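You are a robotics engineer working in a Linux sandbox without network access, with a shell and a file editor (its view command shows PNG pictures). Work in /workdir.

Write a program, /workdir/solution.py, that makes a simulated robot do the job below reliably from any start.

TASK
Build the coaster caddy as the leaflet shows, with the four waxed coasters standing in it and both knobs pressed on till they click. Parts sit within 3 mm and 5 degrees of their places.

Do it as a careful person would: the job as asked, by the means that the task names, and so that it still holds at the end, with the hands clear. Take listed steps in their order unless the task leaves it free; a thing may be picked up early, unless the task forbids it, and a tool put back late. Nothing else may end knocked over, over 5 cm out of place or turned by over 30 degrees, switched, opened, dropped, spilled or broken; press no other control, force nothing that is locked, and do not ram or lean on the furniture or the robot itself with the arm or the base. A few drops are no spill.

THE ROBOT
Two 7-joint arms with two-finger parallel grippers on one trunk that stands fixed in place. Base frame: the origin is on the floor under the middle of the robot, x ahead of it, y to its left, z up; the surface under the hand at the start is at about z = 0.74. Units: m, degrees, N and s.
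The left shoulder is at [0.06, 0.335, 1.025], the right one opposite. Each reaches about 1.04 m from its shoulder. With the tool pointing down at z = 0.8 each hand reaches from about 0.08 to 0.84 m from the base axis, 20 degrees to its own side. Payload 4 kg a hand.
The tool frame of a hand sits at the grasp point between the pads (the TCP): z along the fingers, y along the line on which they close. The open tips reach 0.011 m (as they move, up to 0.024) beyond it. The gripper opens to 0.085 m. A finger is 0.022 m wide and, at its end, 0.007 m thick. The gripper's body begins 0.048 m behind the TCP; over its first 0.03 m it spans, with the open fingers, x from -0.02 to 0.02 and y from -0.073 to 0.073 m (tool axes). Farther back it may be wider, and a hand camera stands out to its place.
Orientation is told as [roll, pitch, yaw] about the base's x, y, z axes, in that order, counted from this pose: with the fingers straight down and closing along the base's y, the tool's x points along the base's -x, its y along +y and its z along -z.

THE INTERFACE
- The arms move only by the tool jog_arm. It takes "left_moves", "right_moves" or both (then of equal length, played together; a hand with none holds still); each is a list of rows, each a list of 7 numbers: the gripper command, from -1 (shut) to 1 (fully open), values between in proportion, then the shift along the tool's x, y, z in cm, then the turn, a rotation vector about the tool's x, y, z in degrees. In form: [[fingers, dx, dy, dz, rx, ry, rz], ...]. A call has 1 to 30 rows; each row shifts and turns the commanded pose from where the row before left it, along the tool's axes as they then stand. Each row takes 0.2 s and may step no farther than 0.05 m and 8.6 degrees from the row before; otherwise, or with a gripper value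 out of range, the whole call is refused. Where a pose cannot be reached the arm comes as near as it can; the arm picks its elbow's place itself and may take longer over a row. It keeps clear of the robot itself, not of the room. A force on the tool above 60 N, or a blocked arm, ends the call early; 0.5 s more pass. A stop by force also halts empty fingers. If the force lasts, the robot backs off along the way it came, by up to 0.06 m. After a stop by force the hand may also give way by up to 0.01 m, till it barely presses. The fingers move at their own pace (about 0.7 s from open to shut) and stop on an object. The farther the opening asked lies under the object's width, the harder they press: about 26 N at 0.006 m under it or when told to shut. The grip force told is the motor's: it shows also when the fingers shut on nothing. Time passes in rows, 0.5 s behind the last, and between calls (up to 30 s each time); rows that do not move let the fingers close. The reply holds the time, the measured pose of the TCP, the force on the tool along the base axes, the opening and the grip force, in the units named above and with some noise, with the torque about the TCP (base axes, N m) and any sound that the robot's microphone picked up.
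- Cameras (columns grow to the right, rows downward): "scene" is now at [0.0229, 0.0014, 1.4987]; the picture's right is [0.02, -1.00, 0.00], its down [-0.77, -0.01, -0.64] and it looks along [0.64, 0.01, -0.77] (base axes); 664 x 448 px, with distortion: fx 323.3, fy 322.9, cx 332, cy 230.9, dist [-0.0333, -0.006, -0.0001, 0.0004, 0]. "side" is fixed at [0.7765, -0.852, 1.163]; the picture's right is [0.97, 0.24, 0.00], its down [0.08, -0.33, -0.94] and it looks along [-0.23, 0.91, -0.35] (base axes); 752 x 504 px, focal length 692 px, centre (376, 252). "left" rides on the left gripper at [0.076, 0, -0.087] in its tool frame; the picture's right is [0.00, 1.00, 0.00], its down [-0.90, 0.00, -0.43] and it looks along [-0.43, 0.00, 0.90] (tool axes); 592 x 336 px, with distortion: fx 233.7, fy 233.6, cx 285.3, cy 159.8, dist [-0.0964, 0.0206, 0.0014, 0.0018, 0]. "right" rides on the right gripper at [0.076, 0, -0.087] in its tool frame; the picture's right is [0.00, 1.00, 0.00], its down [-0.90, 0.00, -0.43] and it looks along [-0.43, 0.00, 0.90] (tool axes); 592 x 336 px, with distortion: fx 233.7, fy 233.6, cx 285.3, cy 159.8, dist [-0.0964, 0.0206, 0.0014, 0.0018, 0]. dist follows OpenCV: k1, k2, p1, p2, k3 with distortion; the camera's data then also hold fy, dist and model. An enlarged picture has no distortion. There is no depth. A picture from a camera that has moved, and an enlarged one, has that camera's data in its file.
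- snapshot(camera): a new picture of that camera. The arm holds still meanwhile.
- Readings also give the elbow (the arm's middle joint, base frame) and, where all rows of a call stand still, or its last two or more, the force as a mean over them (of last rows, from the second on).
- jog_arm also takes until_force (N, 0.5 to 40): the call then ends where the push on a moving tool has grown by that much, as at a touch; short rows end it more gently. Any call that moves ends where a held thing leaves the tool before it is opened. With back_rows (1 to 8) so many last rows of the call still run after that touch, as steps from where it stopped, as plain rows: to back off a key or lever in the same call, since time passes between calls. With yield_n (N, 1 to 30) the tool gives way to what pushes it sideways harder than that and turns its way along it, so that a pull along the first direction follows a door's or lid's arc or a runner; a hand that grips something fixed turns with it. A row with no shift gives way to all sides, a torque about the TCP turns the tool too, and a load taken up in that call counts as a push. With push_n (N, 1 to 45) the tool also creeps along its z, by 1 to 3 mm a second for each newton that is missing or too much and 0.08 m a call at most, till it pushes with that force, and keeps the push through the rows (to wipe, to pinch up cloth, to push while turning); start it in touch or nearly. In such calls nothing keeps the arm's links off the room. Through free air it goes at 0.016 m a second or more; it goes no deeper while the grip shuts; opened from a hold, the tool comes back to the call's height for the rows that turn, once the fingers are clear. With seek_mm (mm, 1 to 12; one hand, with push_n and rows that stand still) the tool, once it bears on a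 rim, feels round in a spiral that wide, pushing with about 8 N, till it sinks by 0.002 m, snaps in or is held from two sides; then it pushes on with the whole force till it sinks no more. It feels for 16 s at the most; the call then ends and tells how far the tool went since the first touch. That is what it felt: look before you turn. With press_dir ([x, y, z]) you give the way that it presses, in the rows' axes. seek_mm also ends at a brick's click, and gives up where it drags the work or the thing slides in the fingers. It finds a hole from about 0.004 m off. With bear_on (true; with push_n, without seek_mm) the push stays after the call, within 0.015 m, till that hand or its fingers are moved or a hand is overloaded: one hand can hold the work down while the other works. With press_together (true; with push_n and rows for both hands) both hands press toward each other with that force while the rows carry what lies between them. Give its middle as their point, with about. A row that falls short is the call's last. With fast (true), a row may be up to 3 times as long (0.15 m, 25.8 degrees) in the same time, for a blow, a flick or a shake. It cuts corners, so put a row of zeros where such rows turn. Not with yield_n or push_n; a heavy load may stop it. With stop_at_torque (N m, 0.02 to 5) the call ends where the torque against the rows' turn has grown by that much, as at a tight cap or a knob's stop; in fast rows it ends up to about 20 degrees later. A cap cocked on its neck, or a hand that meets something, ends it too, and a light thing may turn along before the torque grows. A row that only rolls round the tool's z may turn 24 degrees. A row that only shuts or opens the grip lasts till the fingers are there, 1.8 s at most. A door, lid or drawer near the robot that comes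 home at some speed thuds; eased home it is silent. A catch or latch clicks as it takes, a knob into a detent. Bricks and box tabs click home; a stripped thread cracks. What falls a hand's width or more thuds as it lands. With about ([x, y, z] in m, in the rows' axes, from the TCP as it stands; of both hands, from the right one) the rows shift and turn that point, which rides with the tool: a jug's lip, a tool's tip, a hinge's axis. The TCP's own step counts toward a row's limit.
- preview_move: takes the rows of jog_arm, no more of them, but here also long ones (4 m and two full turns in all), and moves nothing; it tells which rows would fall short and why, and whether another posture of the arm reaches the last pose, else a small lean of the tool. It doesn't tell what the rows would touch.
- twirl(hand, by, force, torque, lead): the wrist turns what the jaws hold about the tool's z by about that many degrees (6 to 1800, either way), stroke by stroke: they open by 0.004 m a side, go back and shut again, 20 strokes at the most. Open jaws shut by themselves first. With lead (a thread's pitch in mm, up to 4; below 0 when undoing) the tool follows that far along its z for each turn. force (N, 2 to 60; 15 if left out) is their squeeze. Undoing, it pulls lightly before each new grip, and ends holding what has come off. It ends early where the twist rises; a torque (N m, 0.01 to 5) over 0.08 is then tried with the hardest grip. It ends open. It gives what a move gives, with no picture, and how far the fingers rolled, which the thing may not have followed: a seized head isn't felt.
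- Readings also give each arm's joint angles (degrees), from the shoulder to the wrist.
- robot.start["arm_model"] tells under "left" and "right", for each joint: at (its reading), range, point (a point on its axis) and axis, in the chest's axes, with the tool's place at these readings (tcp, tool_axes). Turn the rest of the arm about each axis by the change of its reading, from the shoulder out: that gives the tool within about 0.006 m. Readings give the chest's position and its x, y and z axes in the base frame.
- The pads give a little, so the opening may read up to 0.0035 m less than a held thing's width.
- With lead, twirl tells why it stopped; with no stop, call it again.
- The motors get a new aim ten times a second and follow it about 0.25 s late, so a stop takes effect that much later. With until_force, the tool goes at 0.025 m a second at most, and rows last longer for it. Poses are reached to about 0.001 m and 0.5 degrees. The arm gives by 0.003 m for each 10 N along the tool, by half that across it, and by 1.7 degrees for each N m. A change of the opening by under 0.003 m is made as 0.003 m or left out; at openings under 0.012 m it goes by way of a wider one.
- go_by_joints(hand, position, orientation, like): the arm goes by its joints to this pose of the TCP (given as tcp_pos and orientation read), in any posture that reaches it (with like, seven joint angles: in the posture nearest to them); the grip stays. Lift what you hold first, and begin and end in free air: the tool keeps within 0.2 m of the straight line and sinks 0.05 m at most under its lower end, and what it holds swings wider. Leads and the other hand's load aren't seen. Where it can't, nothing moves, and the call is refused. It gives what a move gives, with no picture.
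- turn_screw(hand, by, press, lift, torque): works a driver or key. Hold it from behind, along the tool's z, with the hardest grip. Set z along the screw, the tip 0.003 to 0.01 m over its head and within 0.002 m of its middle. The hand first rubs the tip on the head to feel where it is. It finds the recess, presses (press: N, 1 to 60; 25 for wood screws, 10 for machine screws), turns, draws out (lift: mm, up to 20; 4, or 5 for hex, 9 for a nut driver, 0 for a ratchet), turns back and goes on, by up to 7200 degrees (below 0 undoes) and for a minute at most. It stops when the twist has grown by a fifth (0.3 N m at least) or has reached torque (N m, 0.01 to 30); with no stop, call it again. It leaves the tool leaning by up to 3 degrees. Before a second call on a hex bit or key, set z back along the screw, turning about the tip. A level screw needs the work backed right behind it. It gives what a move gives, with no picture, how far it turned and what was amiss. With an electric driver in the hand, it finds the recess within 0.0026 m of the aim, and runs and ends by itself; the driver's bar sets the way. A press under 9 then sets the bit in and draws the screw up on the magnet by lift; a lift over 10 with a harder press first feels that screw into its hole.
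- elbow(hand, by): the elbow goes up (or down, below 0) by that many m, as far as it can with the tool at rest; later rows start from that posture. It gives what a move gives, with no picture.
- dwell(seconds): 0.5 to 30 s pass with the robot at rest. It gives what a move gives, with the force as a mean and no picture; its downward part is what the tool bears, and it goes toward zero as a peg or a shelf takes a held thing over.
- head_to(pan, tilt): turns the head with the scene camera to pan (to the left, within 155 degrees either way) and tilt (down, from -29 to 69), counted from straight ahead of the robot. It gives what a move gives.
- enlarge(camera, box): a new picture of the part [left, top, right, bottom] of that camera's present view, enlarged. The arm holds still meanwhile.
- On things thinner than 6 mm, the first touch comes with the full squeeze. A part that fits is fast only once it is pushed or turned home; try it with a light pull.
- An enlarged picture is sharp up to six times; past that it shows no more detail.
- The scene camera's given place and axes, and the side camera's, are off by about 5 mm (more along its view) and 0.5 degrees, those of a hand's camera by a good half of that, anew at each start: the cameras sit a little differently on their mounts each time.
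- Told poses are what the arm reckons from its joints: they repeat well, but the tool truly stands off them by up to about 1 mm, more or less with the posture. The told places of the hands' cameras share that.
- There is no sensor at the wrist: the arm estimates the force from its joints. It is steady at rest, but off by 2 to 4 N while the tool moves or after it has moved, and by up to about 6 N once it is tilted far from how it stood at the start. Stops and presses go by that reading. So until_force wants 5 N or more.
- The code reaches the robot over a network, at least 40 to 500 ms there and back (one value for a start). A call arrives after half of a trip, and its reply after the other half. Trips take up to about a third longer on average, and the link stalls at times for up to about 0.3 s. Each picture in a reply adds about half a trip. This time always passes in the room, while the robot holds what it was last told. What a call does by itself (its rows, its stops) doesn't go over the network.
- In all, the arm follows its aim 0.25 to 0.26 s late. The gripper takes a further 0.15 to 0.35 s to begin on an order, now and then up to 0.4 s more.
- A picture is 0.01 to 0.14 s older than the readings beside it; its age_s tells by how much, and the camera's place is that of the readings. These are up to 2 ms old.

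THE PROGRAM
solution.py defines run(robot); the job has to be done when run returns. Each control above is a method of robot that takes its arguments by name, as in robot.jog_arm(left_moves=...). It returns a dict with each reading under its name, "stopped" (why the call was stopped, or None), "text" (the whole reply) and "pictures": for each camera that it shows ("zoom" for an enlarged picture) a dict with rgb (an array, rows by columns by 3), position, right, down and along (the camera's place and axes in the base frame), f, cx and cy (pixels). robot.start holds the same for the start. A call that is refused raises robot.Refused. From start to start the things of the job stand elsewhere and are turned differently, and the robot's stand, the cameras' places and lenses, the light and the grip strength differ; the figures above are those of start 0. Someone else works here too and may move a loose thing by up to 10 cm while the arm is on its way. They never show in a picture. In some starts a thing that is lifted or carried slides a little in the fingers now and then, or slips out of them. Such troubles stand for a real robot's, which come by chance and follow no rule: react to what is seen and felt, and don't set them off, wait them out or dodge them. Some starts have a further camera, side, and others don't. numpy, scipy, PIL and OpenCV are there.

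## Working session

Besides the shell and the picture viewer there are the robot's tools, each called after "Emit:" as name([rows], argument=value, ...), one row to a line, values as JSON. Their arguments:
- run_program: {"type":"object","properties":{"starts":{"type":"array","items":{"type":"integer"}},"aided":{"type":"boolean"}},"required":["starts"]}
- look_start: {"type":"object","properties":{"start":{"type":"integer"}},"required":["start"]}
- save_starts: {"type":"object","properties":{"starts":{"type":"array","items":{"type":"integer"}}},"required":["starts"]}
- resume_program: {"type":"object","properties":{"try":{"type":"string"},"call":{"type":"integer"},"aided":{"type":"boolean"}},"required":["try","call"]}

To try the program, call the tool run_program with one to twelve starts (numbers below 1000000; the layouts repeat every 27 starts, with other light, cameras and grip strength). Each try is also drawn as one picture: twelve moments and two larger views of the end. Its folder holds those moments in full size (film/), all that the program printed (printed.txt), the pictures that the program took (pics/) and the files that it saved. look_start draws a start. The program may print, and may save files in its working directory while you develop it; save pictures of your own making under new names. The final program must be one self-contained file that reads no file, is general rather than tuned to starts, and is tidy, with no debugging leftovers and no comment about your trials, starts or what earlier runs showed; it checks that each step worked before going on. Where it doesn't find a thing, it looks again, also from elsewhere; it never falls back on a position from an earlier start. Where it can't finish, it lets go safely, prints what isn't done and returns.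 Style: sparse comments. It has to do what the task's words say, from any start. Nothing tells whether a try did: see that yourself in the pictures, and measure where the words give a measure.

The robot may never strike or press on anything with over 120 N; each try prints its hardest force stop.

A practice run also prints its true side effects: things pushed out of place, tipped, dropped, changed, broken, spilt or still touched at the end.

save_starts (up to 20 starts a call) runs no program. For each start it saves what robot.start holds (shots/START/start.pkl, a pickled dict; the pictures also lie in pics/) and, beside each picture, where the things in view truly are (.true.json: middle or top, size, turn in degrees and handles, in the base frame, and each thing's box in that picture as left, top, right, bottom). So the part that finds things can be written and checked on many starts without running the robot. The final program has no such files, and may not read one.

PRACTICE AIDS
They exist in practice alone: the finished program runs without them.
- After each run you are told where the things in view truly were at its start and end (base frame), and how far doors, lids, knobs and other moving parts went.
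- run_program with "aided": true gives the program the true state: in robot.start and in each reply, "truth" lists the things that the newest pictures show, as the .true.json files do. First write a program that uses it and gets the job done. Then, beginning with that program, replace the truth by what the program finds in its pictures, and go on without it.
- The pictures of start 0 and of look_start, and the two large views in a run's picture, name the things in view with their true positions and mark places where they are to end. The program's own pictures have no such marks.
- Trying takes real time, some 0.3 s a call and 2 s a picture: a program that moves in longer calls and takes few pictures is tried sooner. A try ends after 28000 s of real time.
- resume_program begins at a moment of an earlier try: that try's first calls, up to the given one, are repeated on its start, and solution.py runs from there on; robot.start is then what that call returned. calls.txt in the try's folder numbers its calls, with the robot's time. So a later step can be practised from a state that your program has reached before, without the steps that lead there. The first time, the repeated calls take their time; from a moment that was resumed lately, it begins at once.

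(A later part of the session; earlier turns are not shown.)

```bash
cd /workdir && sed -n 60,95p dev/p2_vision.py; cat dev/p3_arm.py
```

```text
    def visible(self, shape, screens):
        """The marks of a placed shape that this camera sees, moved onto their bevels."""
        m = shape.marks
        view = self.eye - m["at"]
        f1, f2 = (m["n1"] * view).sum(1), (m["n2"] * view).sum(1)
        outline = f1 * f2 < 0
        keep = outline | ((f1 > 0) & (f2 > 0) & ~m["smooth"])
        keep &= self.inside(self.project(m["at"])) & (abs((unit(view) * m["along"]).sum(1)) < 0.97)
        m, f1, f2, outline = m[keep], f1[keep], f2[keep], outline[keep]
        blocked = self.hidden(m["at"] + (m["n1"] + m["n2"]) * 0.0004, screens + shape)
        back = np.where(outline, np.where((f1 > 0) == (f1 + f2 > 0), 1.0, 0.0), 0.5)[:, None]
        m["at"] -= m["bevel"][:, None] * (back * m["n1"] + (1 - back) * m["n2"])
        return m[~blocked]

    def normals(self, marks):
        """The marks' pixels, and the directions along and across their edges there."""
        pixels = self.project(marks["at"])
        along = (self.project(marks["at"] + marks["along"] * MM) - pixels)
        return pixels, along, unit(along)[:, ::-1] * [1, -1]

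    def edges_near(self, marks, reach):
        """Offsets (pixels) and strengths of the tone changes across each mark."""
        pixels, along, across = self.normals(marks)
        offsets = np.arange(-reach - 1.5, reach + 1.6, 0.5)
        line = pixels[:, None] + offsets[:, None] * across[:, None]
        tones = sum(sample(self.tones, line + k * along[:, None]) for k in (-1.0, -0.5, 0.0, 0.5, 1.0)) / 5
        slope = norm(tones[:, 2:] - tones[:, :-2])
        left, mid, right = slope[:, :-2], slope[:, 1:-1], slope[:, 2:]
        peak = (mid > left) & (mid >= right)
        exact = offsets[2:-2] + 0.25 * (left - right) / np.minimum(left - 2 * mid + right, -1e-9)
        return across, np.where(peak, exact, 0.0), np.where(peak, mid, 0.0)

    def edge_map(self, blur):
        """How clearly an edge of each of eight directions runs near each pixel."""
        gx, gy = (cv2.Sobel(self.tones, cv2.CV_32F, *d, scale=0.125) for d in ((1, 0), (0, 1)))
        xx, xy, yy = (gx * gx).sum(2), (gx * gy).sum(2), (gy * gy).sum(2)


# ---------------------------------------------------------------- the arms

CAMERA = camera_pose((0.076, 0, -0.087), (0, 1, 0), (-0.903, 0, -0.43), (-0.43, 0, 0.903))
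OPEN = 0.085
TIP = 0.024
UPPER_ARM, FOREARM = 0.421, 0.314
STRIDE = 0.01
SLACK = spread(0.7, 0.7, 0.7, 0.3, 0.3, 0.3)  # between the commanded and the reached pose


def tool(p, yaw, lean=0.0):
    """A tool pose; a lean above 0 tips the wrist toward the camera's side."""
    return pose(p, yaw, -lean) @ DOWN


def wrist(T):
    return T[:3, 3] - 0.31 * T[:3, 2]


def drawn_back(T, by):
    """The tool lifted so that the pads stay in their planes."""
    return shifted(T, by * unit(UP - T[:3, 1] * T[2, 1]))


def swing_and_yaw(T):
    swing = turning(-UP, T[:3, 2])
    return untwist(swing)[3:], heading(inverse(swing) @ T)


def line(A, B, step, turn=7.0):
    """The poses on the straight way from A to B, without A."""
    distance, angle = gap(A, B)
    count = int(max(1, np.ceil(distance / step), np.ceil(angle / turn)))
    v = untwist(inverse(A) @ B)
    return [A @ twist(v * k / count) for k in range(1, count + 1)]


def paced(poses, step):
    """The same way in even steps, without its first pose."""
    effort = np.cumsum([0.0] + [max(d / step, a / 7.0, 1e-6) for d, a in map(gap, poses, poses[1:])])
    at = np.interp(np.linspace(0, effort[-1], int(effort[-1]) + 2)[1:], effort, np.arange(len(poses)))
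    below = np.minimum(at.astype(int), len(poses) - 2)
    return [poses[i] @ twist(untwist(inverse(poses[i]) @ poses[i + 1]) * (s - i)) for i, s in zip(below, at)]


def rows_along(start, path, command):
    steps = [untwist(inverse(A) @ B) for A, B in zip([start] + path, path)]
    return [[command] + np.r_[v[:3] * 100, np.degrees(v[3:])].tolist() for v in steps]


class Relief:
    """A height map of obstacles round a level frame, each with its margin to the sides."""
    CELL, HALF, OVER = 0.002, 400, 0.018

    def __init__(self, frame, off_bench, *groups):
        self.frame, self.off_bench = frame, off_bench
        self.top = np.zeros((2 * self.HALF,) * 2, np.float32)
        for shape, margin in groups:
            top = np.zeros_like(self.top)
            for solid in shape.solids:
                inside = np.zeros(top.shape, np.uint8)
                cv2.fillConvexPoly(inside, cv2.convexHull(self.cells(solid.wire)[:, ::-1].astype(np.int32)), 1)
                i, j = np.nonzero(inside)
                under = apply(frame, np.c_[i - self.HALF, j - self.HALF, 0 * i] * self.CELL)[:, :2]
                roof = solid.planes[solid.planes[:, 2] > 0.05]
                top[i, j] = np.maximum(top[i, j], (-(under @ roof[:, :2].T + roof[:, 3]) / roof[:, 2]).min(1))
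            disc = cv2.getStructuringElement(cv2.MORPH_ELLIPSE, (2 * round(margin / self.CELL) + 1,) * 2)
            self.top = np.maximum(self.top, cv2.dilate(top, disc))

    def cells(self, points):
        return np.round(apply(inverse(self.frame), points)[..., :2] / self.CELL).astype(int) + self.HALF

    def levels(self, points, places):
        """How high these points must be lifted to pass over it, when shifted to each of a grid of places."""
        points = points[np.argsort(points[:, 2])]
        cells = self.cells(points + places[0, 0])
        skip = round(STRIDE / self.CELL)
        rows, columns = (skip * np.arange(n) for n in places.shape[:2])
        level = np.zeros(places.shape[:2])
        for n in np.unique(cells // (2, 2), axis=0, return_index=True)[1]:
            strip = self.top.take(cells[n, 0] + rows, 0, mode="clip").take(cells[n, 1] + columns, 1, mode="clip")
            level = np.maximum(level, strip - points[n, 2])
        return level + self.OVER


class Arm:
    def __init__(self, robot, side):
        self.robot, self.side = robot, side
        self.sign = 1 if side == "left" else -1
        self.shoulder = np.array([0.06, 0.335 * self.sign, 1.025])
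        self.rest = tool((0.13, 0.75 * self.sign, 1.08), 130 * self.sign)
        self.command = 1.0
        self.camera = CAMERA
        self.note(robot.start)
        self.aim = self.T

    def note(self, reply):
        roll, pitch, yaw = reply[self.side + "_orientation"]
        self.T = pose(reply[self.side + "_tcp_pos"], yaw, pitch, roll) @ DOWN
        self.width = reply[self.side + "_gripper_width"]
        self.force = np.array(reply[self.side + "_force"])
        self.joints = reply[self.side + "_joint angles"]
        self.reply = reply

    def azimuth(self, T):
        x, y, _ = wrist(T) - self.shoulder
        return np.degrees(np.arctan2(y, x))

    def winding(self, T, about=165):
        """The tool's yaw against the arm's own direction; the wrist turns through 0 to 360."""
        turn = self.sign * (swing_and_yaw(T)[1] - self.azimuth(T))
        return about + wrap(turn - about)

    def strain(self, T):
        """0 well within reach, 1 at its limit."""
        reach = wrist(T) - self.shoulder
        distance, turn = norm(reach), self.winding(T)
        bend = np.arccos(np.clip((distance ** 2 + FOREARM ** 2 - UPPER_ARM ** 2) / (2 * distance * FOREARM), -1, 1))
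        rise = np.arcsin(reach[2] / distance) - bend
        fold = np.degrees(np.arccos(np.r_[unit(reach[:2]) * np.cos(rise), np.sin(rise)] @ T[:3, 2]))
        return max(0.0, (distance - 0.67) / 0.055, (0.34 - distance) / 0.07, (10 - turn) / 28, (turn - 310) / 40, (fold - 98) / 16)

    def lifting_strain(self, T):
        return max(self.strain(T), self.strain(raised(T, 0.08)))

    def turns(self, A, B, shares, from_here, loaded=True):
        """Orientations between those of A and B, the way that the wrist can turn. A load stays upright."""
        turn_a = self.winding(A, 180 - self.joints[6]) if from_here else self.winding(A)
        yaws = self.azimuth(A) + self.sign * turn_a, self.azimuth(B) + self.sign * self.winding(B)
        turns = []
        for s in shares:
            yaw = yaws[0] + s * (yaws[1] - yaws[0])
            a, b = (apply(pose(yaw=loaded * (yaw - own)), swing_and_yaw(T)[0]) for T, own in zip((A, B), yaws))
            turns.append(twist(np.r_[0, 0, 0, a + s * (b - a)]) @ tool((0, 0, 0), yaw))
        return turns

    def sweep(self, A, B):
        """The poses from A to B, round the shoulder."""
        ends = np.array([A[:3, 3], B[:3, 3]]) - self.shoulder
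        shares = np.linspace(0, 1, 25)
        places = ends[0] + np.outer(shares, ends[1] - ends[0])
        places[:, :2] = unit(places[:, :2]) * np.maximum(norm(places[:, :2]), min(0.32, *norm(ends[:, :2])))[:, None]
        turns = self.turns(A, B, shares, True, False)
        return paced([shifted(R, p + self.shoulder) for R, p in zip(turns, places)], 0.035)

    def lowest_way(self, A, B, hand, load, relief, from_here):
        """The way from A to over B that keeps a load low over a relief, and over the bench.

        Returns its poses, how many of them lead up to its last roomy place, and its cost.
        """
        fine = self.turns(A, B, np.linspace(0, 1, 9), from_here)
        turns = self.turns(A, B, np.linspace(0, 1, int(8 * gap(*fine[:2])[1] / 7) + 2), from_here)
        frame = pose((*B[:2, 3], 0), heading(relief.frame))
        start = apply(inverse(frame), A[:3, 3])[:2] / STRIDE
        first = np.floor(np.minimum(start, 0)).astype(int) - 22
        size = np.ceil(np.maximum(start, 0)).astype(int) + 23 - first
        places = apply(frame, np.pad((np.moveaxis(np.indices(size), 0, -1) + first) * STRIDE, ((0, 0), (0, 0), (0, 1))))
        level = np.array([relief.levels(apply(R, (hand + load).points()), places) for R in turns])
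        level[1:-1] = ndimage.maximum_filter(level, (1, 3, 3))[1:-1]
        roomy = ndimage.maximum_filter(level, (1, 3, 3))
        reach = np.array([norm(places + z[..., None] * UP + wrist(R) - self.shoulder) for R, z in zip(turns, level)])
        brink = np.array([relief.off_bench(places + apply(R, load.middle())) for R in turns]) + 0.06
        toll = 1 + ((level + roomy) / 2 - level.min()) / 0.03
        toll += (np.maximum(abs(reach - 0.51) - 0.15, 0) / 0.02) ** 2 + (np.maximum(brink, 0) / 0.02) ** 2
        index = np.arange(level.size).reshape(level.shape)
        links = []
        for move in product((0, 1), (-1, 0, 1), (-1, 0, 1)):
            here, there = (tuple(slice(max(m, 0), n + min(m, 0)) for m, n in zip(way, level.shape)) for way in (-np.array(move), move))
            cost = STRIDE * norm(np.array(move)) * (toll[here] + toll[there]) / 2 + abs(level[here] - level[there])
            links += [np.c_[cost.ravel(), index[there].ravel(), index[here].ravel()]] if any(move) else []
        cost, there, here = np.vstack(links).T
        graph = sparse.csr_matrix((cost, (there.astype(int), here.astype(int))), (level.size,) * 2)
        left, onward = sparse.csgraph.dijkstra(graph, indices=index[(-1, *-first)], return_predecessors=True)
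        i, j = np.floor(start).astype(int) - first
        nodes = [min(index[0, i:i + 2, j:j + 2].ravel(), key=lambda node: left[node] + level.flat[node])]
        while onward[nodes[-1]] >= 0:
            nodes.append(onward[nodes[-1]])
        k, i, j = np.unravel_index(nodes, level.shape)
        need = ndimage.maximum_filter1d(level[k, i, j], 3)
        need[0], need[-1] = max(need[0], A[2, 3]), max(need[-1], B[2, 3])
        count = np.arange(len(nodes))
        z = (need - 0.012 * abs(count[:, None] - count)).max(1)
        way = [shifted(turns[k[n]], places[i[n], j[n]] + z[n] * UP) for n in count]
        rise = line(A, raised(A, z[0] - A[2, 3]), 0.006)
        return rise + way, len(rise) + max(count[roomy[k, i, j] < z + 0.002], default=0) + 1, left[nodes[0]]

    def can_follow(self, path):
        path = path[::-(len(path) // 30 + 1)][::-1]
        try:
            reply = self.robot.preview_move(**{self.side + "_moves": rows_along(self.aim, path, self.command)})
        except self.robot.Refused:
            return False
        return "fall short" not in reply["text"]

    def jog(self, path, **options):
        """One call. Its rows count from the commanded pose, which is followed here as aim."""
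        self.note(self.robot.jog_arm(**{self.side + "_moves": rows_along(self.aim, path, self.command)}, **options))
        lag = untwist(inverse(self.T) @ path[-1])
        if "row's line" in self.reply["text"]:
            way = [T for A, B in zip([self.aim] + path, path) for T in line(A, B, 0.0003)]
            self.aim = min(way, key=lambda T: norm(T[:3, 3] - self.T[:3, 3]))
        elif self.reply["stopped"] or norm(lag[:3]) > 0.004:
            self.aim = self.T
        elif "until_force" in options or gap(self.aim, path[-1])[0] < 0.001:
            self.aim = path[-1]
        else:
            self.aim = self.T @ twist(np.clip(0.7 * lag, -SLACK, SLACK))
        return self.reply["stopped"]

    def follow(self, path, **options):
        """Goes through these poses; returns why it stopped early, or None."""
        for first in range(0, len(path), 27):
            chunk = path[first:first + 27]
            chunk = (line(self.aim, chunk[0], 0.048, 8.3) + chunk[1:])[:30]
            stopped = self.jog(chunk, **options)
            if stopped or "out of reach" in self.reply["text"]:
                return stopped or "the pose is out of reach"
        return None

    def grip(self, opening):
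        self.command = float(np.clip(2 * opening / OPEN - 1, -1, 1))
        self.jog([self.aim] * 2)

    def look(self):
        self.note(self.robot.dwell(seconds=0.5))
        data = self.robot.snapshot(camera=self.side)["pictures"][self.side]
        return Picture(data, self.T @ self.camera, finger_shape(self.width).moved(self.T))

    def calibrate(self, picture):
        """Finds how the camera sits on the hand, from the open pads."""
        pads = draw_pads().moved(inverse(CAMERA))
        tries = [Guess(pads, picture.T @ pose((0, 0, z)), spread(1.6, 1.6, 6, 0.17, 0.17, 0.17)) for z in (0, -0.006, 0.006)]
        best = max((fit([picture], guess, reach=0.005) for guess in tries), key=lambda guess: guess.support)
        self.camera = CAMERA @ inverse(best.T) @ picture.T
        return best.support
```

```bash
cd /workdir && cat dev/p4_kit.py
```

```text
# ---------------------------------------------------------------- the steps of the leaflet

@dataclass(eq=False)
class Grip:
    cost: float
    width: float
    T: np.ndarray  # the tool in the frame of the held part
    rock: np.ndarray  # how the part tips as the fingers close


@dataclass(eq=False)
class Kind:
    name: str
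    wood: str
    seats: list  # on the base
    hover: float  # this far over its seat it is still free
    gates: dict  # heights over the seat (mm) where it may catch, with its play there in x and y (mm)
    grips: list
    side_grips: list = field(default_factory=list)  # to set it up when it has fallen over
    turns: tuple = (0, 180)
    tilts: tuple = (0,)
    way_in: tuple = ((0, 0, 0),)  # at a height (mm): its shift (mm) and its slope toward the gripped end
    proud: float = 0.0065  # stopped higher over its seat, it isn't home

    @property
    def shape(self):
        return SHAPES[self.name]


def grip_at(width, x, z, yaw, lean, roll=0, best=0, cost=0.0):
    """The grip with the middle of the finger tips at x, z (mm) of a part."""
    T = pose(yaw=yaw) @ tool((x * MM, 0, z * MM), 0, lean)
    rock = pose((0, 0, 0.011), roll=roll) @ pose((0, 0, -0.011))
    return Grip(cost + abs(lean - best) / 40 + 0.3 * (lean < 0) + abs(roll) / 10, width * MM, shifted(T, -TIP * T[:3, 2]), rock)


def sine(angle):
    return np.sin(np.radians(angle))


def low_grips(width, floor, yaws, shifts=(0,), rolls=(0,)):
    return [grip_at(width, x + 3 * sine(lean), floor + 8 * abs(sine(lean)) + 12 * abs(sine(roll)), yaw, lean, roll, cost=abs(x) / 60)
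            for yaw, x, roll, lean in product(yaws, shifts, rolls, (0, 12, 24, 36, -12, -24, -36))]


def side_grips(width, places):
    return [grip_at(width, side * x, z, yaw, side * lean, best=side * 45)
            for (x, z, lean), side, yaw in product(places, (1, -1), (90, 270))]


END = Kind("end piece", "pale", [pose((x * MM, 0, 0), 90) for x in (-66, 66)], 0.030, {13.5: (0.9, 0.7)},
           [grip_at(12, 20 * sine(lean), 99, yaw, lean) for yaw in (0, 180) for lean in (0, 12, 22, 32, -12, -22, -32)],
           side_grips(30, [(-4.5, 115, 30), (-2.8, 117, 45), (-0.5, 122, 60), (2, 124, 75), (4.5, 124, 88)]))
RAIL = Kind("rail", "walnut", [pose((0, y * MM, 0.016)) for y in (-55, 55)], 0.040,
            {23.5: (9, 0.6), 16: (9, 0.6), 11.5: (0.5, 1.5), 4.5: (0.5, 1.5)},
            low_grips(10, 5, (0, 180), (0, -25, 25), (0, -9, 9, -18, 18)), way_in=((0, 0, 0), (7, 0, 3)), proud=0.0018)
# A coaster's gripped corner goes in first and leans on the groove's end, so that the far corner clears.
COASTER = Kind("coaster", "pale", [pose((x * MM, 0, -0.014), 90) for x in (-39, -13, 13, 39)], 0.070,
               {56: (2.0, 9), 18: (1.8, 0.45), 11.5: (1.5, 0.6)},
               [grip_at(15, x, 80, yaw, lean, best=20) for yaw in (0, 180)
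                for x, lean in ((-33, 30), (-35, 20), (-36, 10), (0, 0), (33, -30), (35, -20))],
               tilts=(0, -2, 2), way_in=((4, 1.6, 0), (11.6, 2.4, 5), (14, -1.2, 5), (24, -1.2, 5), (48, 0.5, 5)))
BAR = Kind("handle bar", "walnut", [pose((0, 0, 0.132))], 0.040, {22: (1.0, 1.0)}, low_grips(26, 2.5, (0, 180), (0, -25, 25)))
KNOB = Kind("knob", "walnut", [pose((x * MM, 0, 0.144)) for x in (-66, 66)], 0.034, {10: (0.8, 0.8)},
            low_grips(20, 4, range(0, 360, 30)), side_grips(20, [(0, 9.5, 45), (2, 11, 60)]),
            turns=tuple(range(0, 360, 30)), proud=0.0045)
STEPS = [END, RAIL, COASTER, BAR, KNOB]
LOW_THINGS = slab(rectangle(-100, 1400, -900, 900), 700, TABLE / MM + 12)
HOLDERS = {"rack": (COASTER, [pose((0, y * MM, -0.015)) for y in (-69, -23, 23, 69)]),
           "stand": (END, [pose((0, y * MM, 0)) for y in (-32, 32)])}


@dataclass(eq=False)
class Part:
    kind: Kind
    T: np.ndarray
    rough: bool = True
    stray: bool = False  # no longer as it was laid out

    def placed(self):
        return self.kind.shape.moved(self.T)

    def middle(self):
        return apply(self.T, self.kind.shape.middle())


def settled(kind, T):
    """A found pose, turned the most upright among like ones, and squared up if it lies on something level."""
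    middle = pose(kind.shape.middle())
    alike = {COASTER: [pose(pitch=a) for a in (0, 90, 180, 270)], BAR: [pose(), pose(roll=180)],
             KNOB: [pose(yaw=a) for a in range(360)]}.get(kind, [pose()])
    C = max((T @ middle @ R for R in alike), key=lambda C: C[2, 2] + 0.01 * C[2, 1])
    axis = np.abs(C[2, :3]).argmax()
    squared = shifted(turning(C[:3, axis] * np.sign(C[2, axis]), UP) @ shifted(C, -C[:3, 3]), C[:3, 3]) @ inverse(middle)
    if kind.shape.apart(squared, C @ inverse(middle)) < 0.0035:
        for level in (TABLE, TABLE + 0.02, TABLE + 0.0055):
            drop = level - apply(squared, kind.shape.points())[:, 2].min()
            if abs(drop) < 0.003:
                return raised(squared, drop)
    return C @ inverse(middle)


class Bench:
    """What is known of the things on the bench."""

    def __init__(self):
        self.base = None
        self.rough = {"base", "rack", "stand"}
        self.fixed = {}
        self.row = None  # the frame of the line of holders
        self.keep_off = Shape()
        self.loose = []
        self.fitted = []  # parts with their poses on the base

    def caddy(self, without=None):
        return SHAPES["base"] + total(part.placed() for part in self.fitted if part is not without)

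    def free_seats(self, kind):
        taken = [part.T for part in self.fitted if part.kind is kind]
        return [S for S in kind.seats if all(gap(S, T)[0] > 0.005 for T in taken)]

    def loose_ones(self, kind):
        return [part for part in self.loose if part.kind is kind]

    def missing(self, kind):
        return len(self.free_seats(kind)) - len(self.loose_ones(kind))

    def things(self, *without):
        """The shapes of all that is known, but for those parts and names."""
        shapes = [SHAPES[name].moved(T) for name, T in self.fixed.items() if name not in without]
        shapes += [part.placed() for part in self.loose if part not in without]
        if self.base is not None and "base" not in without:
            shapes.append(self.caddy().moved(self.base))
        return total(shapes)

    def off_bench(self, points):
        """How far these points lie outside the part of the bench that belongs to this job."""
        u, v, _ = np.moveaxis(apply(inverse(self.row), points), -1, 0)
        return np.max([-0.535 - u, u - 0.22, -0.235 - v, v - 0.25], 0)

    def relief(self, *without):
        exact = [name for name in ("base", "rack", "stand") if name not in self.rough]
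        racked = [part for part in self.loose if part.kind.wood == "pale" and not part.rough]
        others = [item for item in (*self.fixed, "base", *self.loose) if item not in exact + racked]
        return Relief(pose((*self.base[:2, 3], 0), heading(self.base)), self.off_bench, (self.things(*others, *without), 0.007),
                      (self.things(*exact, *racked, *without) + self.keep_off + LOW_THINGS, 0.02))

    def room(self, T, opening, *without):
        """How much room the hand has at T and on its way up, told up to 12 mm."""
        hands = [hand_shape(opening).moved(drawn_back(T, z)) for z in (0, 0.015, 0.035, 0.06, 0.1, 0.15)]
        if hands[0].points()[:, 2].min() < TABLE:
            return -1.0
        things = self.things(*without)
        return min(min(clearance(hand, things, 0.012), 0.008 + 0.3 * clearance(hand, self.keep_off, 0.014)) for hand in hands)

    # -------- from the head's picture

    def lay_out(self, picture):
        """Finds the base, the holders with their parts, and the leaflet."""
        self.base, self.fixed, self.loose = None, {}, []
        if not self.find_base(picture):
            return False
        for name, (kind, slots) in HOLDERS.items():
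            body = total(kind.shape.moved(S) for S in slots)
            found = detect(picture, SHAPES[name] + body, kind.wood, pose((0, 0, TABLE + 0.02)), self.things(), body)
            if not found:
                return False
            self.fixed[name] = found.T
            self.loose += [Part(kind, found.T @ S) for S in slots]
        along = self.fixed["stand"][:3, 3] - self.fixed["rack"][:3, 3]
        for part in self.loose:
            if part.T[:3, 1] @ along > 0:  # the cork faces away from the stand
                part.T = part.T @ pose(yaw=180)
        self.row = row = pose((*self.fixed["stand"][:2, 3], TABLE), np.degrees(np.arctan2(along[1], along[0])))
        self.fixed["leaflet"] = search(picture, SHAPES["leaflet"], row @ pose((-0.225, 0.103, 0)), 0.09, 6,
                                       self.things(), 0.004)[1]
        # Beyond the stand are the hoses, valves and sign of another job; behind the bench is a wall.
        zones = [(165, 500, -220, 50, 16), (160, 500, 50, 200, 130), (190, 500, 160, 200, 420), (-600, 500, 320, 360, 600)]
        self.keep_off = total(slab(rectangle(*zone[:4]), 0, zone[4]) for zone in zones).moved(row)
        return True

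    def find_base(self, picture):
        found = detect(picture, self.caddy(), "pale", pose((0, 0, TABLE + 0.02)), self.things("base"), SHAPES["base"],
                       360 if self.fitted else 180)
        if found and self.base is not None and not self.fitted and gap(found.T, self.base)[1] > 90:
            found.T = found.T @ pose(yaw=180)
        if found:
            self.base = found.T
        return bool(found)

    def find_loose(self, picture, rough, kinds=(BAR, RAIL, KNOB)):
        for kind in kinds:
            for _ in range(self.missing(kind)):
                found = detect(picture, kind.shape, kind.wood, pose((0, 0, TABLE)), self.things(), turn=6 if kind is KNOB else 180)
                if not found:
                    break
                self.loose.append(Part(kind, found.T, rough))

    def unexplained(self, picture, kind):
        """The two places where the most of this kind's wood shows though nothing known is there."""
        places = BENCH[self.off_bench(BENCH) < 0]
        known = 1 - picture.without(np.ones(picture.size[::-1], np.float32), self.things())
        size = int(0.02 / picture.pixel_size(self.base[:3, 3])) | 1
        image = cv2.blur(picture.woods[kind.wood] * (1 - cv2.dilate(known, np.ones((size, size)))), (size, size))
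        scores, found = likeness(picture, image, 0.01 * UP[None], places), []
        while len(found) < 2 and scores.max() > 0.1:
            found.append(places[scores.argmax()] + 0.02 * UP)
            scores[norm(places - found[-1]) < 0.12] = 0
        return found

    # -------- from the hands' pictures

    def check_base(self, picture, screens=Shape()):
        """Follows the caddy; False if it should show there and doesn't."""
        screens = screens + self.things("base")
        if len(picture.visible(self.caddy().moved(self.base), screens)) < 80:
            return True
        for span in (0.025,) if "base" in self.rough else (0.0, 0.025):
            found = refit(picture, self.caddy(), self.base, screens, span, 6)
            if found.support > 0.5:
                self.base = found.T
                self.rough.discard("base")
                return True
        return self.find_base(picture)

    def check_holders(self, picture):
        for name, (kind, _) in HOLDERS.items():
            T = self.fixed[name]
            parts = [part for part in self.loose_ones(kind) if part.rough]
            shape = SHAPES[name] + total(part.placed() for part in parts).moved(inverse(T))
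            screens = self.things(name, *parts)
            if name in self.rough and len(picture.visible(shape.moved(T), screens)) > 150:
                found = refit(picture, shape, T, screens, 0.022, 4)
                if found.support > 0.5:
                    self.fixed[name] = found.T
                    self.rough.discard(name)
                    for part in parts:
                        part.T, part.rough = found.T @ inverse(T) @ part.T, False

    def check_part(self, picture, part):
        screens = self.things(part)
        for span in (0.025,) if part.rough else (0.0, 0.012):
            found = refit(picture, part.kind.shape, part.T, screens, span, 0 if part.kind is KNOB else 8)
            if found.seen > 8 and found.support * wood_share(picture, found.placed(), part.kind.wood, screens) > 0.42:
                part.T, part.rough = found.T, False
                return True
        return False

    def update(self, picture, wanted=None):
        """Follows all that the picture shows well, and drops what is no longer there."""
        self.check_holders(picture)
        base_seen = self.check_base(picture)
        for part in list(self.loose):
            if part is wanted or (part.kind.wood == "walnut" and shown(picture, part.placed(), self.things(part)) > 0.8):
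                if not self.check_part(picture, part):
                    self.loose.remove(part)
        self.find_loose(picture, False)
        return base_seen

    def find_stray(self, pictures, kind, spot):
        """Finds a part however it lies near this spot, and notes it as loose, or as fitted if it is in its seat."""
        rolls, pitches = (range(0, 360, 90), (0,)) if kind is KNOB else (range(0, 360, 15), (0, -14, 14))
        found = locate(pictures, kind.shape, kind.wood, spot, self.things(), rolls, pitches)
        if not found or found.score < 0.35:
            return False
        T = found.T
        if kind is COASTER:
            front, back = (0.3 if amount is None else amount for amount in engraving(pictures, T, self.things()))
            T = T @ pose(yaw=180 * (back > front))
        T = settled(kind, T)
        for S, turn in product(self.free_seats(kind), (0, 180)):
            seat = S @ pose(yaw=heading(inverse(self.base @ S) @ T) if kind is KNOB else turn)
            if kind.shape.apart(self.base @ seat, T) < 0.0035:
                self.fitted.append(Part(kind, seat))
                return True
        self.loose.append(Part(kind, T, False, True))
        return True
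```

```bash
cd /workdir && sed -n 1,260p dev/p5_job.py
```

```text
# ---------------------------------------------------------------- the job

class Odds:
    """Where an opening may lie (mm), judged by the touches that have missed it."""
    GRID = np.moveaxis(np.indices((71, 71)), 0, -1) * 0.2 - 7

    def __init__(self, about, play):
        self.about, self.play = about, np.array(play)
        self.chance = sum(share / size ** 2 * np.exp(-0.5 * (norm(self.GRID) / size) ** 2) for share, size in ((0.85, 0.9), (0.15, 2.4)))

    def missed(self, at):
        self.chance *= 1 - 0.9 * np.prod(ramp(abs(self.GRID + self.about - at) - self.play, 0.3, -0.3), -1)

    def best(self):
        hit = ndimage.gaussian_filter(ndimage.uniform_filter(self.chance, (self.play * 10).astype(int) | 1, mode="constant"), 2)
        return self.about + self.GRID[np.unravel_index((hit * (1 - 1e-3 * norm(self.GRID))).argmax(), hit.shape)]


@dataclass
class Plan:
    arm: Arm
    part: Part
    grip: Grip
    cost: float
    seat: np.ndarray = None  # the part on the base; None if it is only to be set down elsewhere
    tilt: float = 0.0
    G: np.ndarray = None  # the part in the tool frame, while it is held

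    def take(self):
        return self.part.T @ self.grip.rock @ self.grip.T

    def held(self):
        return self.arm.T @ self.G

    def squared(self):
        """The held part in the tool frame, as flat jaws leave it."""
        G = turning(self.G[:3, :3] @ self.grip.T[:3, 1], (0, 1, 0)) @ self.G
        G[:3, 3] = self.G[:3, 3] * (1, 0, 1)
        return G

    def way_in(self, height):
        """The part's pose in the frame of its seat, at this height over it."""
        heights, *values = np.transpose(self.part.kind.way_in)
        shift, slope = (np.sign(self.grip.T[0, 3] + 1e-6) * np.interp(height / MM, heights, v) for v in values)
        return pose((shift * MM, 0, height), 0, slope, self.tilt)


class Job:
    def __init__(self, robot):
        self.robot = robot
        self.failures = (Trouble, robot.Refused)
        self.arms = [Arm(robot, side) for side in ("left", "right")]
        self.bench = Bench()
        self.holding = None  # the plan of the part in a hand
        self.spot = None  # where the part in work was last known
        self.offsets = {}  # how far across its groove the last coaster went in, for each arm and grip

    # -------- moving

    def route(self, arm, A, B):
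        """A path for the open hand that rises from A, no higher than it must, and ends straight over B."""
        obstacles = self.bench.things() + self.bench.keep_off + LOW_THINGS
        for level in min(A[2, 3], B[2, 3]) + np.arange(0, 0.36, 0.025):
            start, end = (raised(T, max(0.0, level - T[2, 3])) for T in (A, B))
            across = arm.sweep(start, end)
            if all(clearance(hand_shape(OPEN).moved(T), obstacles) >= 0.03 for T in [across[-1], start] + across[:-1]):
                return line(A, start, 0.02), across
        raise Trouble("there is no free way for the hand")

    def make_way(self, arm):
        for other in self.arms:
            if other is not arm:
                self.park(other)

    def travel(self, arm, B):
        rise, across = self.route(arm, arm.aim, B)
        self.move(arm, rise)
        arm.command = 1.0
        self.move(arm, across)

    def can_travel(self, arm, B, onward=()):
        self.make_way(arm)
        rise, across = self.route(arm, arm.aim, B)
        return arm.can_follow(rise + across + list(onward))

    def move(self, arm, path, **options):
        stopped = arm.follow(path, **options)
        self.check_hold()
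        if stopped:
            raise Trouble(f"the {arm.side} hand was stopped: {stopped}")

    def park(self, arm):
        if gap(arm.T, arm.rest)[0] < 0.03:
            return
        if self.bench.row is None:
            up = raised(arm.aim, max(0.0, 1.08 - arm.T[2, 3]))
            self.move(arm, line(arm.aim, up, 0.03) + arm.sweep(up, arm.rest))
        else:
            self.travel(arm, arm.rest)

    def check_hold(self):
        plan = self.holding
        if plan:
            self.spot = apply(plan.held(), plan.part.kind.shape.middle())
            if plan.arm.width < plan.grip.width - 0.005:
                self.holding = None
                raise Trouble(f"the {plan.part.kind.name} slipped out")

    # -------- looking

    def overview(self, pan=-8, tilt=56):
        for arm in self.arms:
            self.park(arm)
        self.robot.head_to(pan=pan, tilt=tilt)
        whole = Picture(self.robot.snapshot(camera="scene")["pictures"]["scene"])
        corners = whole.project(np.array([(0.18, 0.38, TABLE), (0.18, -0.6, TABLE), (0.8, 0.45, 1.03), (0.95, -0.5, 1.0)]))
        box = np.clip([corners.min(0), corners.max(0)], 0, whole.size).astype(int).ravel().tolist()
        return Picture(self.robot.enlarge(camera="scene", box=box)["pictures"]["zoom"])

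    def survey(self):
        for arm in self.arms:
            arm.calibrate(Picture(self.robot.start["pictures"][arm.side], arm.T @ CAMERA))
        for pan, tilt in ((-8, 56), (5, 50), (-20, 62)):
            picture = self.overview(pan, tilt)
            if self.bench.lay_out(picture):
                self.bench.find_loose(picture, True)
                return
        raise Trouble("the kit wasn't found")

    def look_round(self, spot):
        """Pictures of a spot from three sides."""
        arm = self.arms[int(spot[1] < 0.03)]
        things = self.bench.things()
        obstacles = things + self.bench.keep_off + LOW_THINGS
        near = spot + 0.02 * (np.indices((3, 3, 2)).reshape(3, -1).T - (1, 1, 0))
        near = near[things.distance(near) > 0]
        views = []
        for yaw, lean in product(range(0, 360, 30), (0, 22)):
            for back in (0.11, 0.15, 0.2, 0.26):
                T = tool(spot, yaw, lean) @ pose((0, 0, -back))
                if clearance(hand_shape(OPEN).moved(T), obstacles) >= 0.03:
                    eye = apply(T, CAMERA[:3, 3])
                    hidden = np.any([solid.hides(near, eye) for solid in things.solids], 0).sum() / 18
                    views.append((2 * arm.strain(T) ** 2 + 3 * back + 2 * hidden - lean / 100, T, unit(eye - spot)))
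                    break
        pictures, sides = [], []
        while views and len(pictures) < 3:
            alike = [max([np.exp(-(norm(side - other) / 0.6) ** 2) for other in sides], default=0) for _, _, side in views]
            _, T, side = views.pop(np.argmin([view[0] + 2 * a for view, a in zip(views, alike)]))
            if self.can_travel(arm, T):
                self.travel(arm, T)
                pictures.append(arm.look())
                sides.append(side)
        return pictures

    def look_near(self, kind, spot):
        pictures = self.look_round(np.r_[spot[:2], min(spot[2], TABLE + 0.05)])
        if not all([self.bench.check_base(picture) for picture in pictures]):
            self.look_for_base()
        return len(pictures) > 1 and self.bench.find_stray(pictures, kind, spot)

    def look_for(self, kind):
        """Looks for a missing part: where it was last, then all over the bench, then at the caddy."""
        spot, self.spot = self.spot, None
        if spot is not None and self.look_near(kind, spot):
            return
        picture, before = self.overview(), self.bench.missing(kind)
        self.bench.find_loose(picture, True)
        if self.bench.missing(kind) == before:
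            spots = self.bench.unexplained(picture, kind) + [self.bench.base[:3, 3] + 0.03 * UP]
            if not any(self.look_near(kind, spot) for spot in spots):
                raise Trouble(f"the {kind.name} wasn't found")

    def look_for_base(self):
        if not self.bench.find_base(self.overview()):
            raise Trouble("the base wasn't found")
        self.bench.rough.add("base")

    def sight(self, plan):
        """Measures the held part and the caddy in one picture."""
        arm, shape = plan.arm, plan.part.kind.shape
        picture = arm.look()
        self.check_hold()
        P = follow_slide(picture, shape, plan.held(), arm.T, self.bench.things())
        plan.G = inverse(arm.T) @ P
        if not self.bench.check_base(picture, shape.moved(P)):
            raise Trouble("the caddy isn't where it was")

    # -------- planning

    def seat_choices(self, kind):
        seats = self.bench.free_seats(kind)
        done = [part.T for part in self.bench.fitted if part.kind is kind]
        if kind is COASTER:  # along the row, all facing one way
            seats = [min(seats, key=lambda S: min(gap(S, T)[0] for T in done))] if done else [seats[0], seats[-1]]
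        far = max(seats, key=lambda S: gap(self.bench.base @ S, self.bench.fixed["stand"])[0])
        for S, turn, tilt in product(seats, kind.turns, kind.tilts):
            seat = S @ pose(yaw=turn)
            if not (kind is COASTER and done and gap(seat, done[0])[1] > 90):
                yield seat, tilt, 1.0 * (kind is END and S is not far) + abs(tilt) / 20

    def goal(self, plan):
        """The tool's pose with the part in its seat."""
        return self.bench.base @ plan.seat @ pose(roll=plan.tilt) @ plan.grip.T

    def takes(self, part, grips):
        for arm, grip in product(self.arms, grips):
            plan = Plan(arm, part, grip, grip.cost)
            T = plan.take()
            if arm.lifting_strain(T) <= 1.1 and T[2, 2] < -0.35:
                plan.cost += arm.lifting_strain(T) ** 2 + gap(arm.T, T)[0] / 2 + abs(arm.winding(T) - 180 + arm.joints[6]) / 900
                yield plan

    def roomy(self, plans):
        """The cheapest of these plans that leave the hand room, with the cost of their tightness."""
        rooms, best = {}, []
        for plan in sorted(plans, key=lambda plan: plan.cost):
            if len(best) >= 6 and plan.cost > sorted(p.cost for p in best)[5]:
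                break
            if plan.grip not in rooms:
                rooms[plan.grip] = self.bench.room(plan.take(), plan.grip.width + 0.016, plan.part)
            if rooms[plan.grip] > 0.0005:
                room = 0.012 if plan.seat is None else self.bench.room(self.goal(plan), plan.grip.width + 0.004, plan.part)
                plan.cost += 3 * (1 - rooms[plan.grip] / 0.012) ** 2 + 3 * (1 - room / 0.012) ** 2
                best += [plan] if room > -0.004 else []
        return sorted(best, key=lambda plan: plan.cost)

    def plans(self, part):
        """The ways to fit this part."""
        found = []
        for start, (seat, tilt, cost) in product(self.takes(part, part.kind.grips), self.seat_choices(part.kind)):
            plan, arm = replace(start, seat=seat, tilt=tilt), start.arm
            put = self.goal(plan)
            strain = arm.lifting_strain(put)
            plan.cost += cost + strain ** 2 + abs(arm.winding(put) - arm.winding(plan.take())) / 600
            found += [plan] if strain <= 1.1 else []
        return self.roomy(found)

    def carry_way(self, plan, A, B):
        G = inverse(plan.grip.T) if plan.G is None else plan.G
        return plan.arm.lowest_way(A, B, hand_shape(plan.grip.width), plan.part.kind.shape.moved(G),
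                                   self.bench.relief(plan.part), plan.G is not None)

    def seat_plan(self, parts):
        routed = []
        for plan in sorted((plan for part in parts for plan in self.plans(part)), key=lambda plan: plan.cost)[:12]:
            if len(routed) >= 3 and plan.cost + 0.3 > min(other.cost for other, _ in routed):
                break
            on, _, toll = self.carry_way(plan, plan.take(), raised(self.goal(plan), plan.part.kind.hover))
            plan.cost += 2 * max(map(plan.arm.strain, on)) ** 2 + toll / 3
            routed.append((plan, on))
        for plan, on in sorted(routed, key=lambda pair: pair[0].cost):
            if self.can_travel(plan.arm, drawn_back(plan.take(), 0.06), [plan.take()] + on + [self.goal(plan)]):
                return plan
        return None

    def free_spots(self, plan, A, G):
        """Places where the part could stand upright and be taken again, the handiest first."""
```

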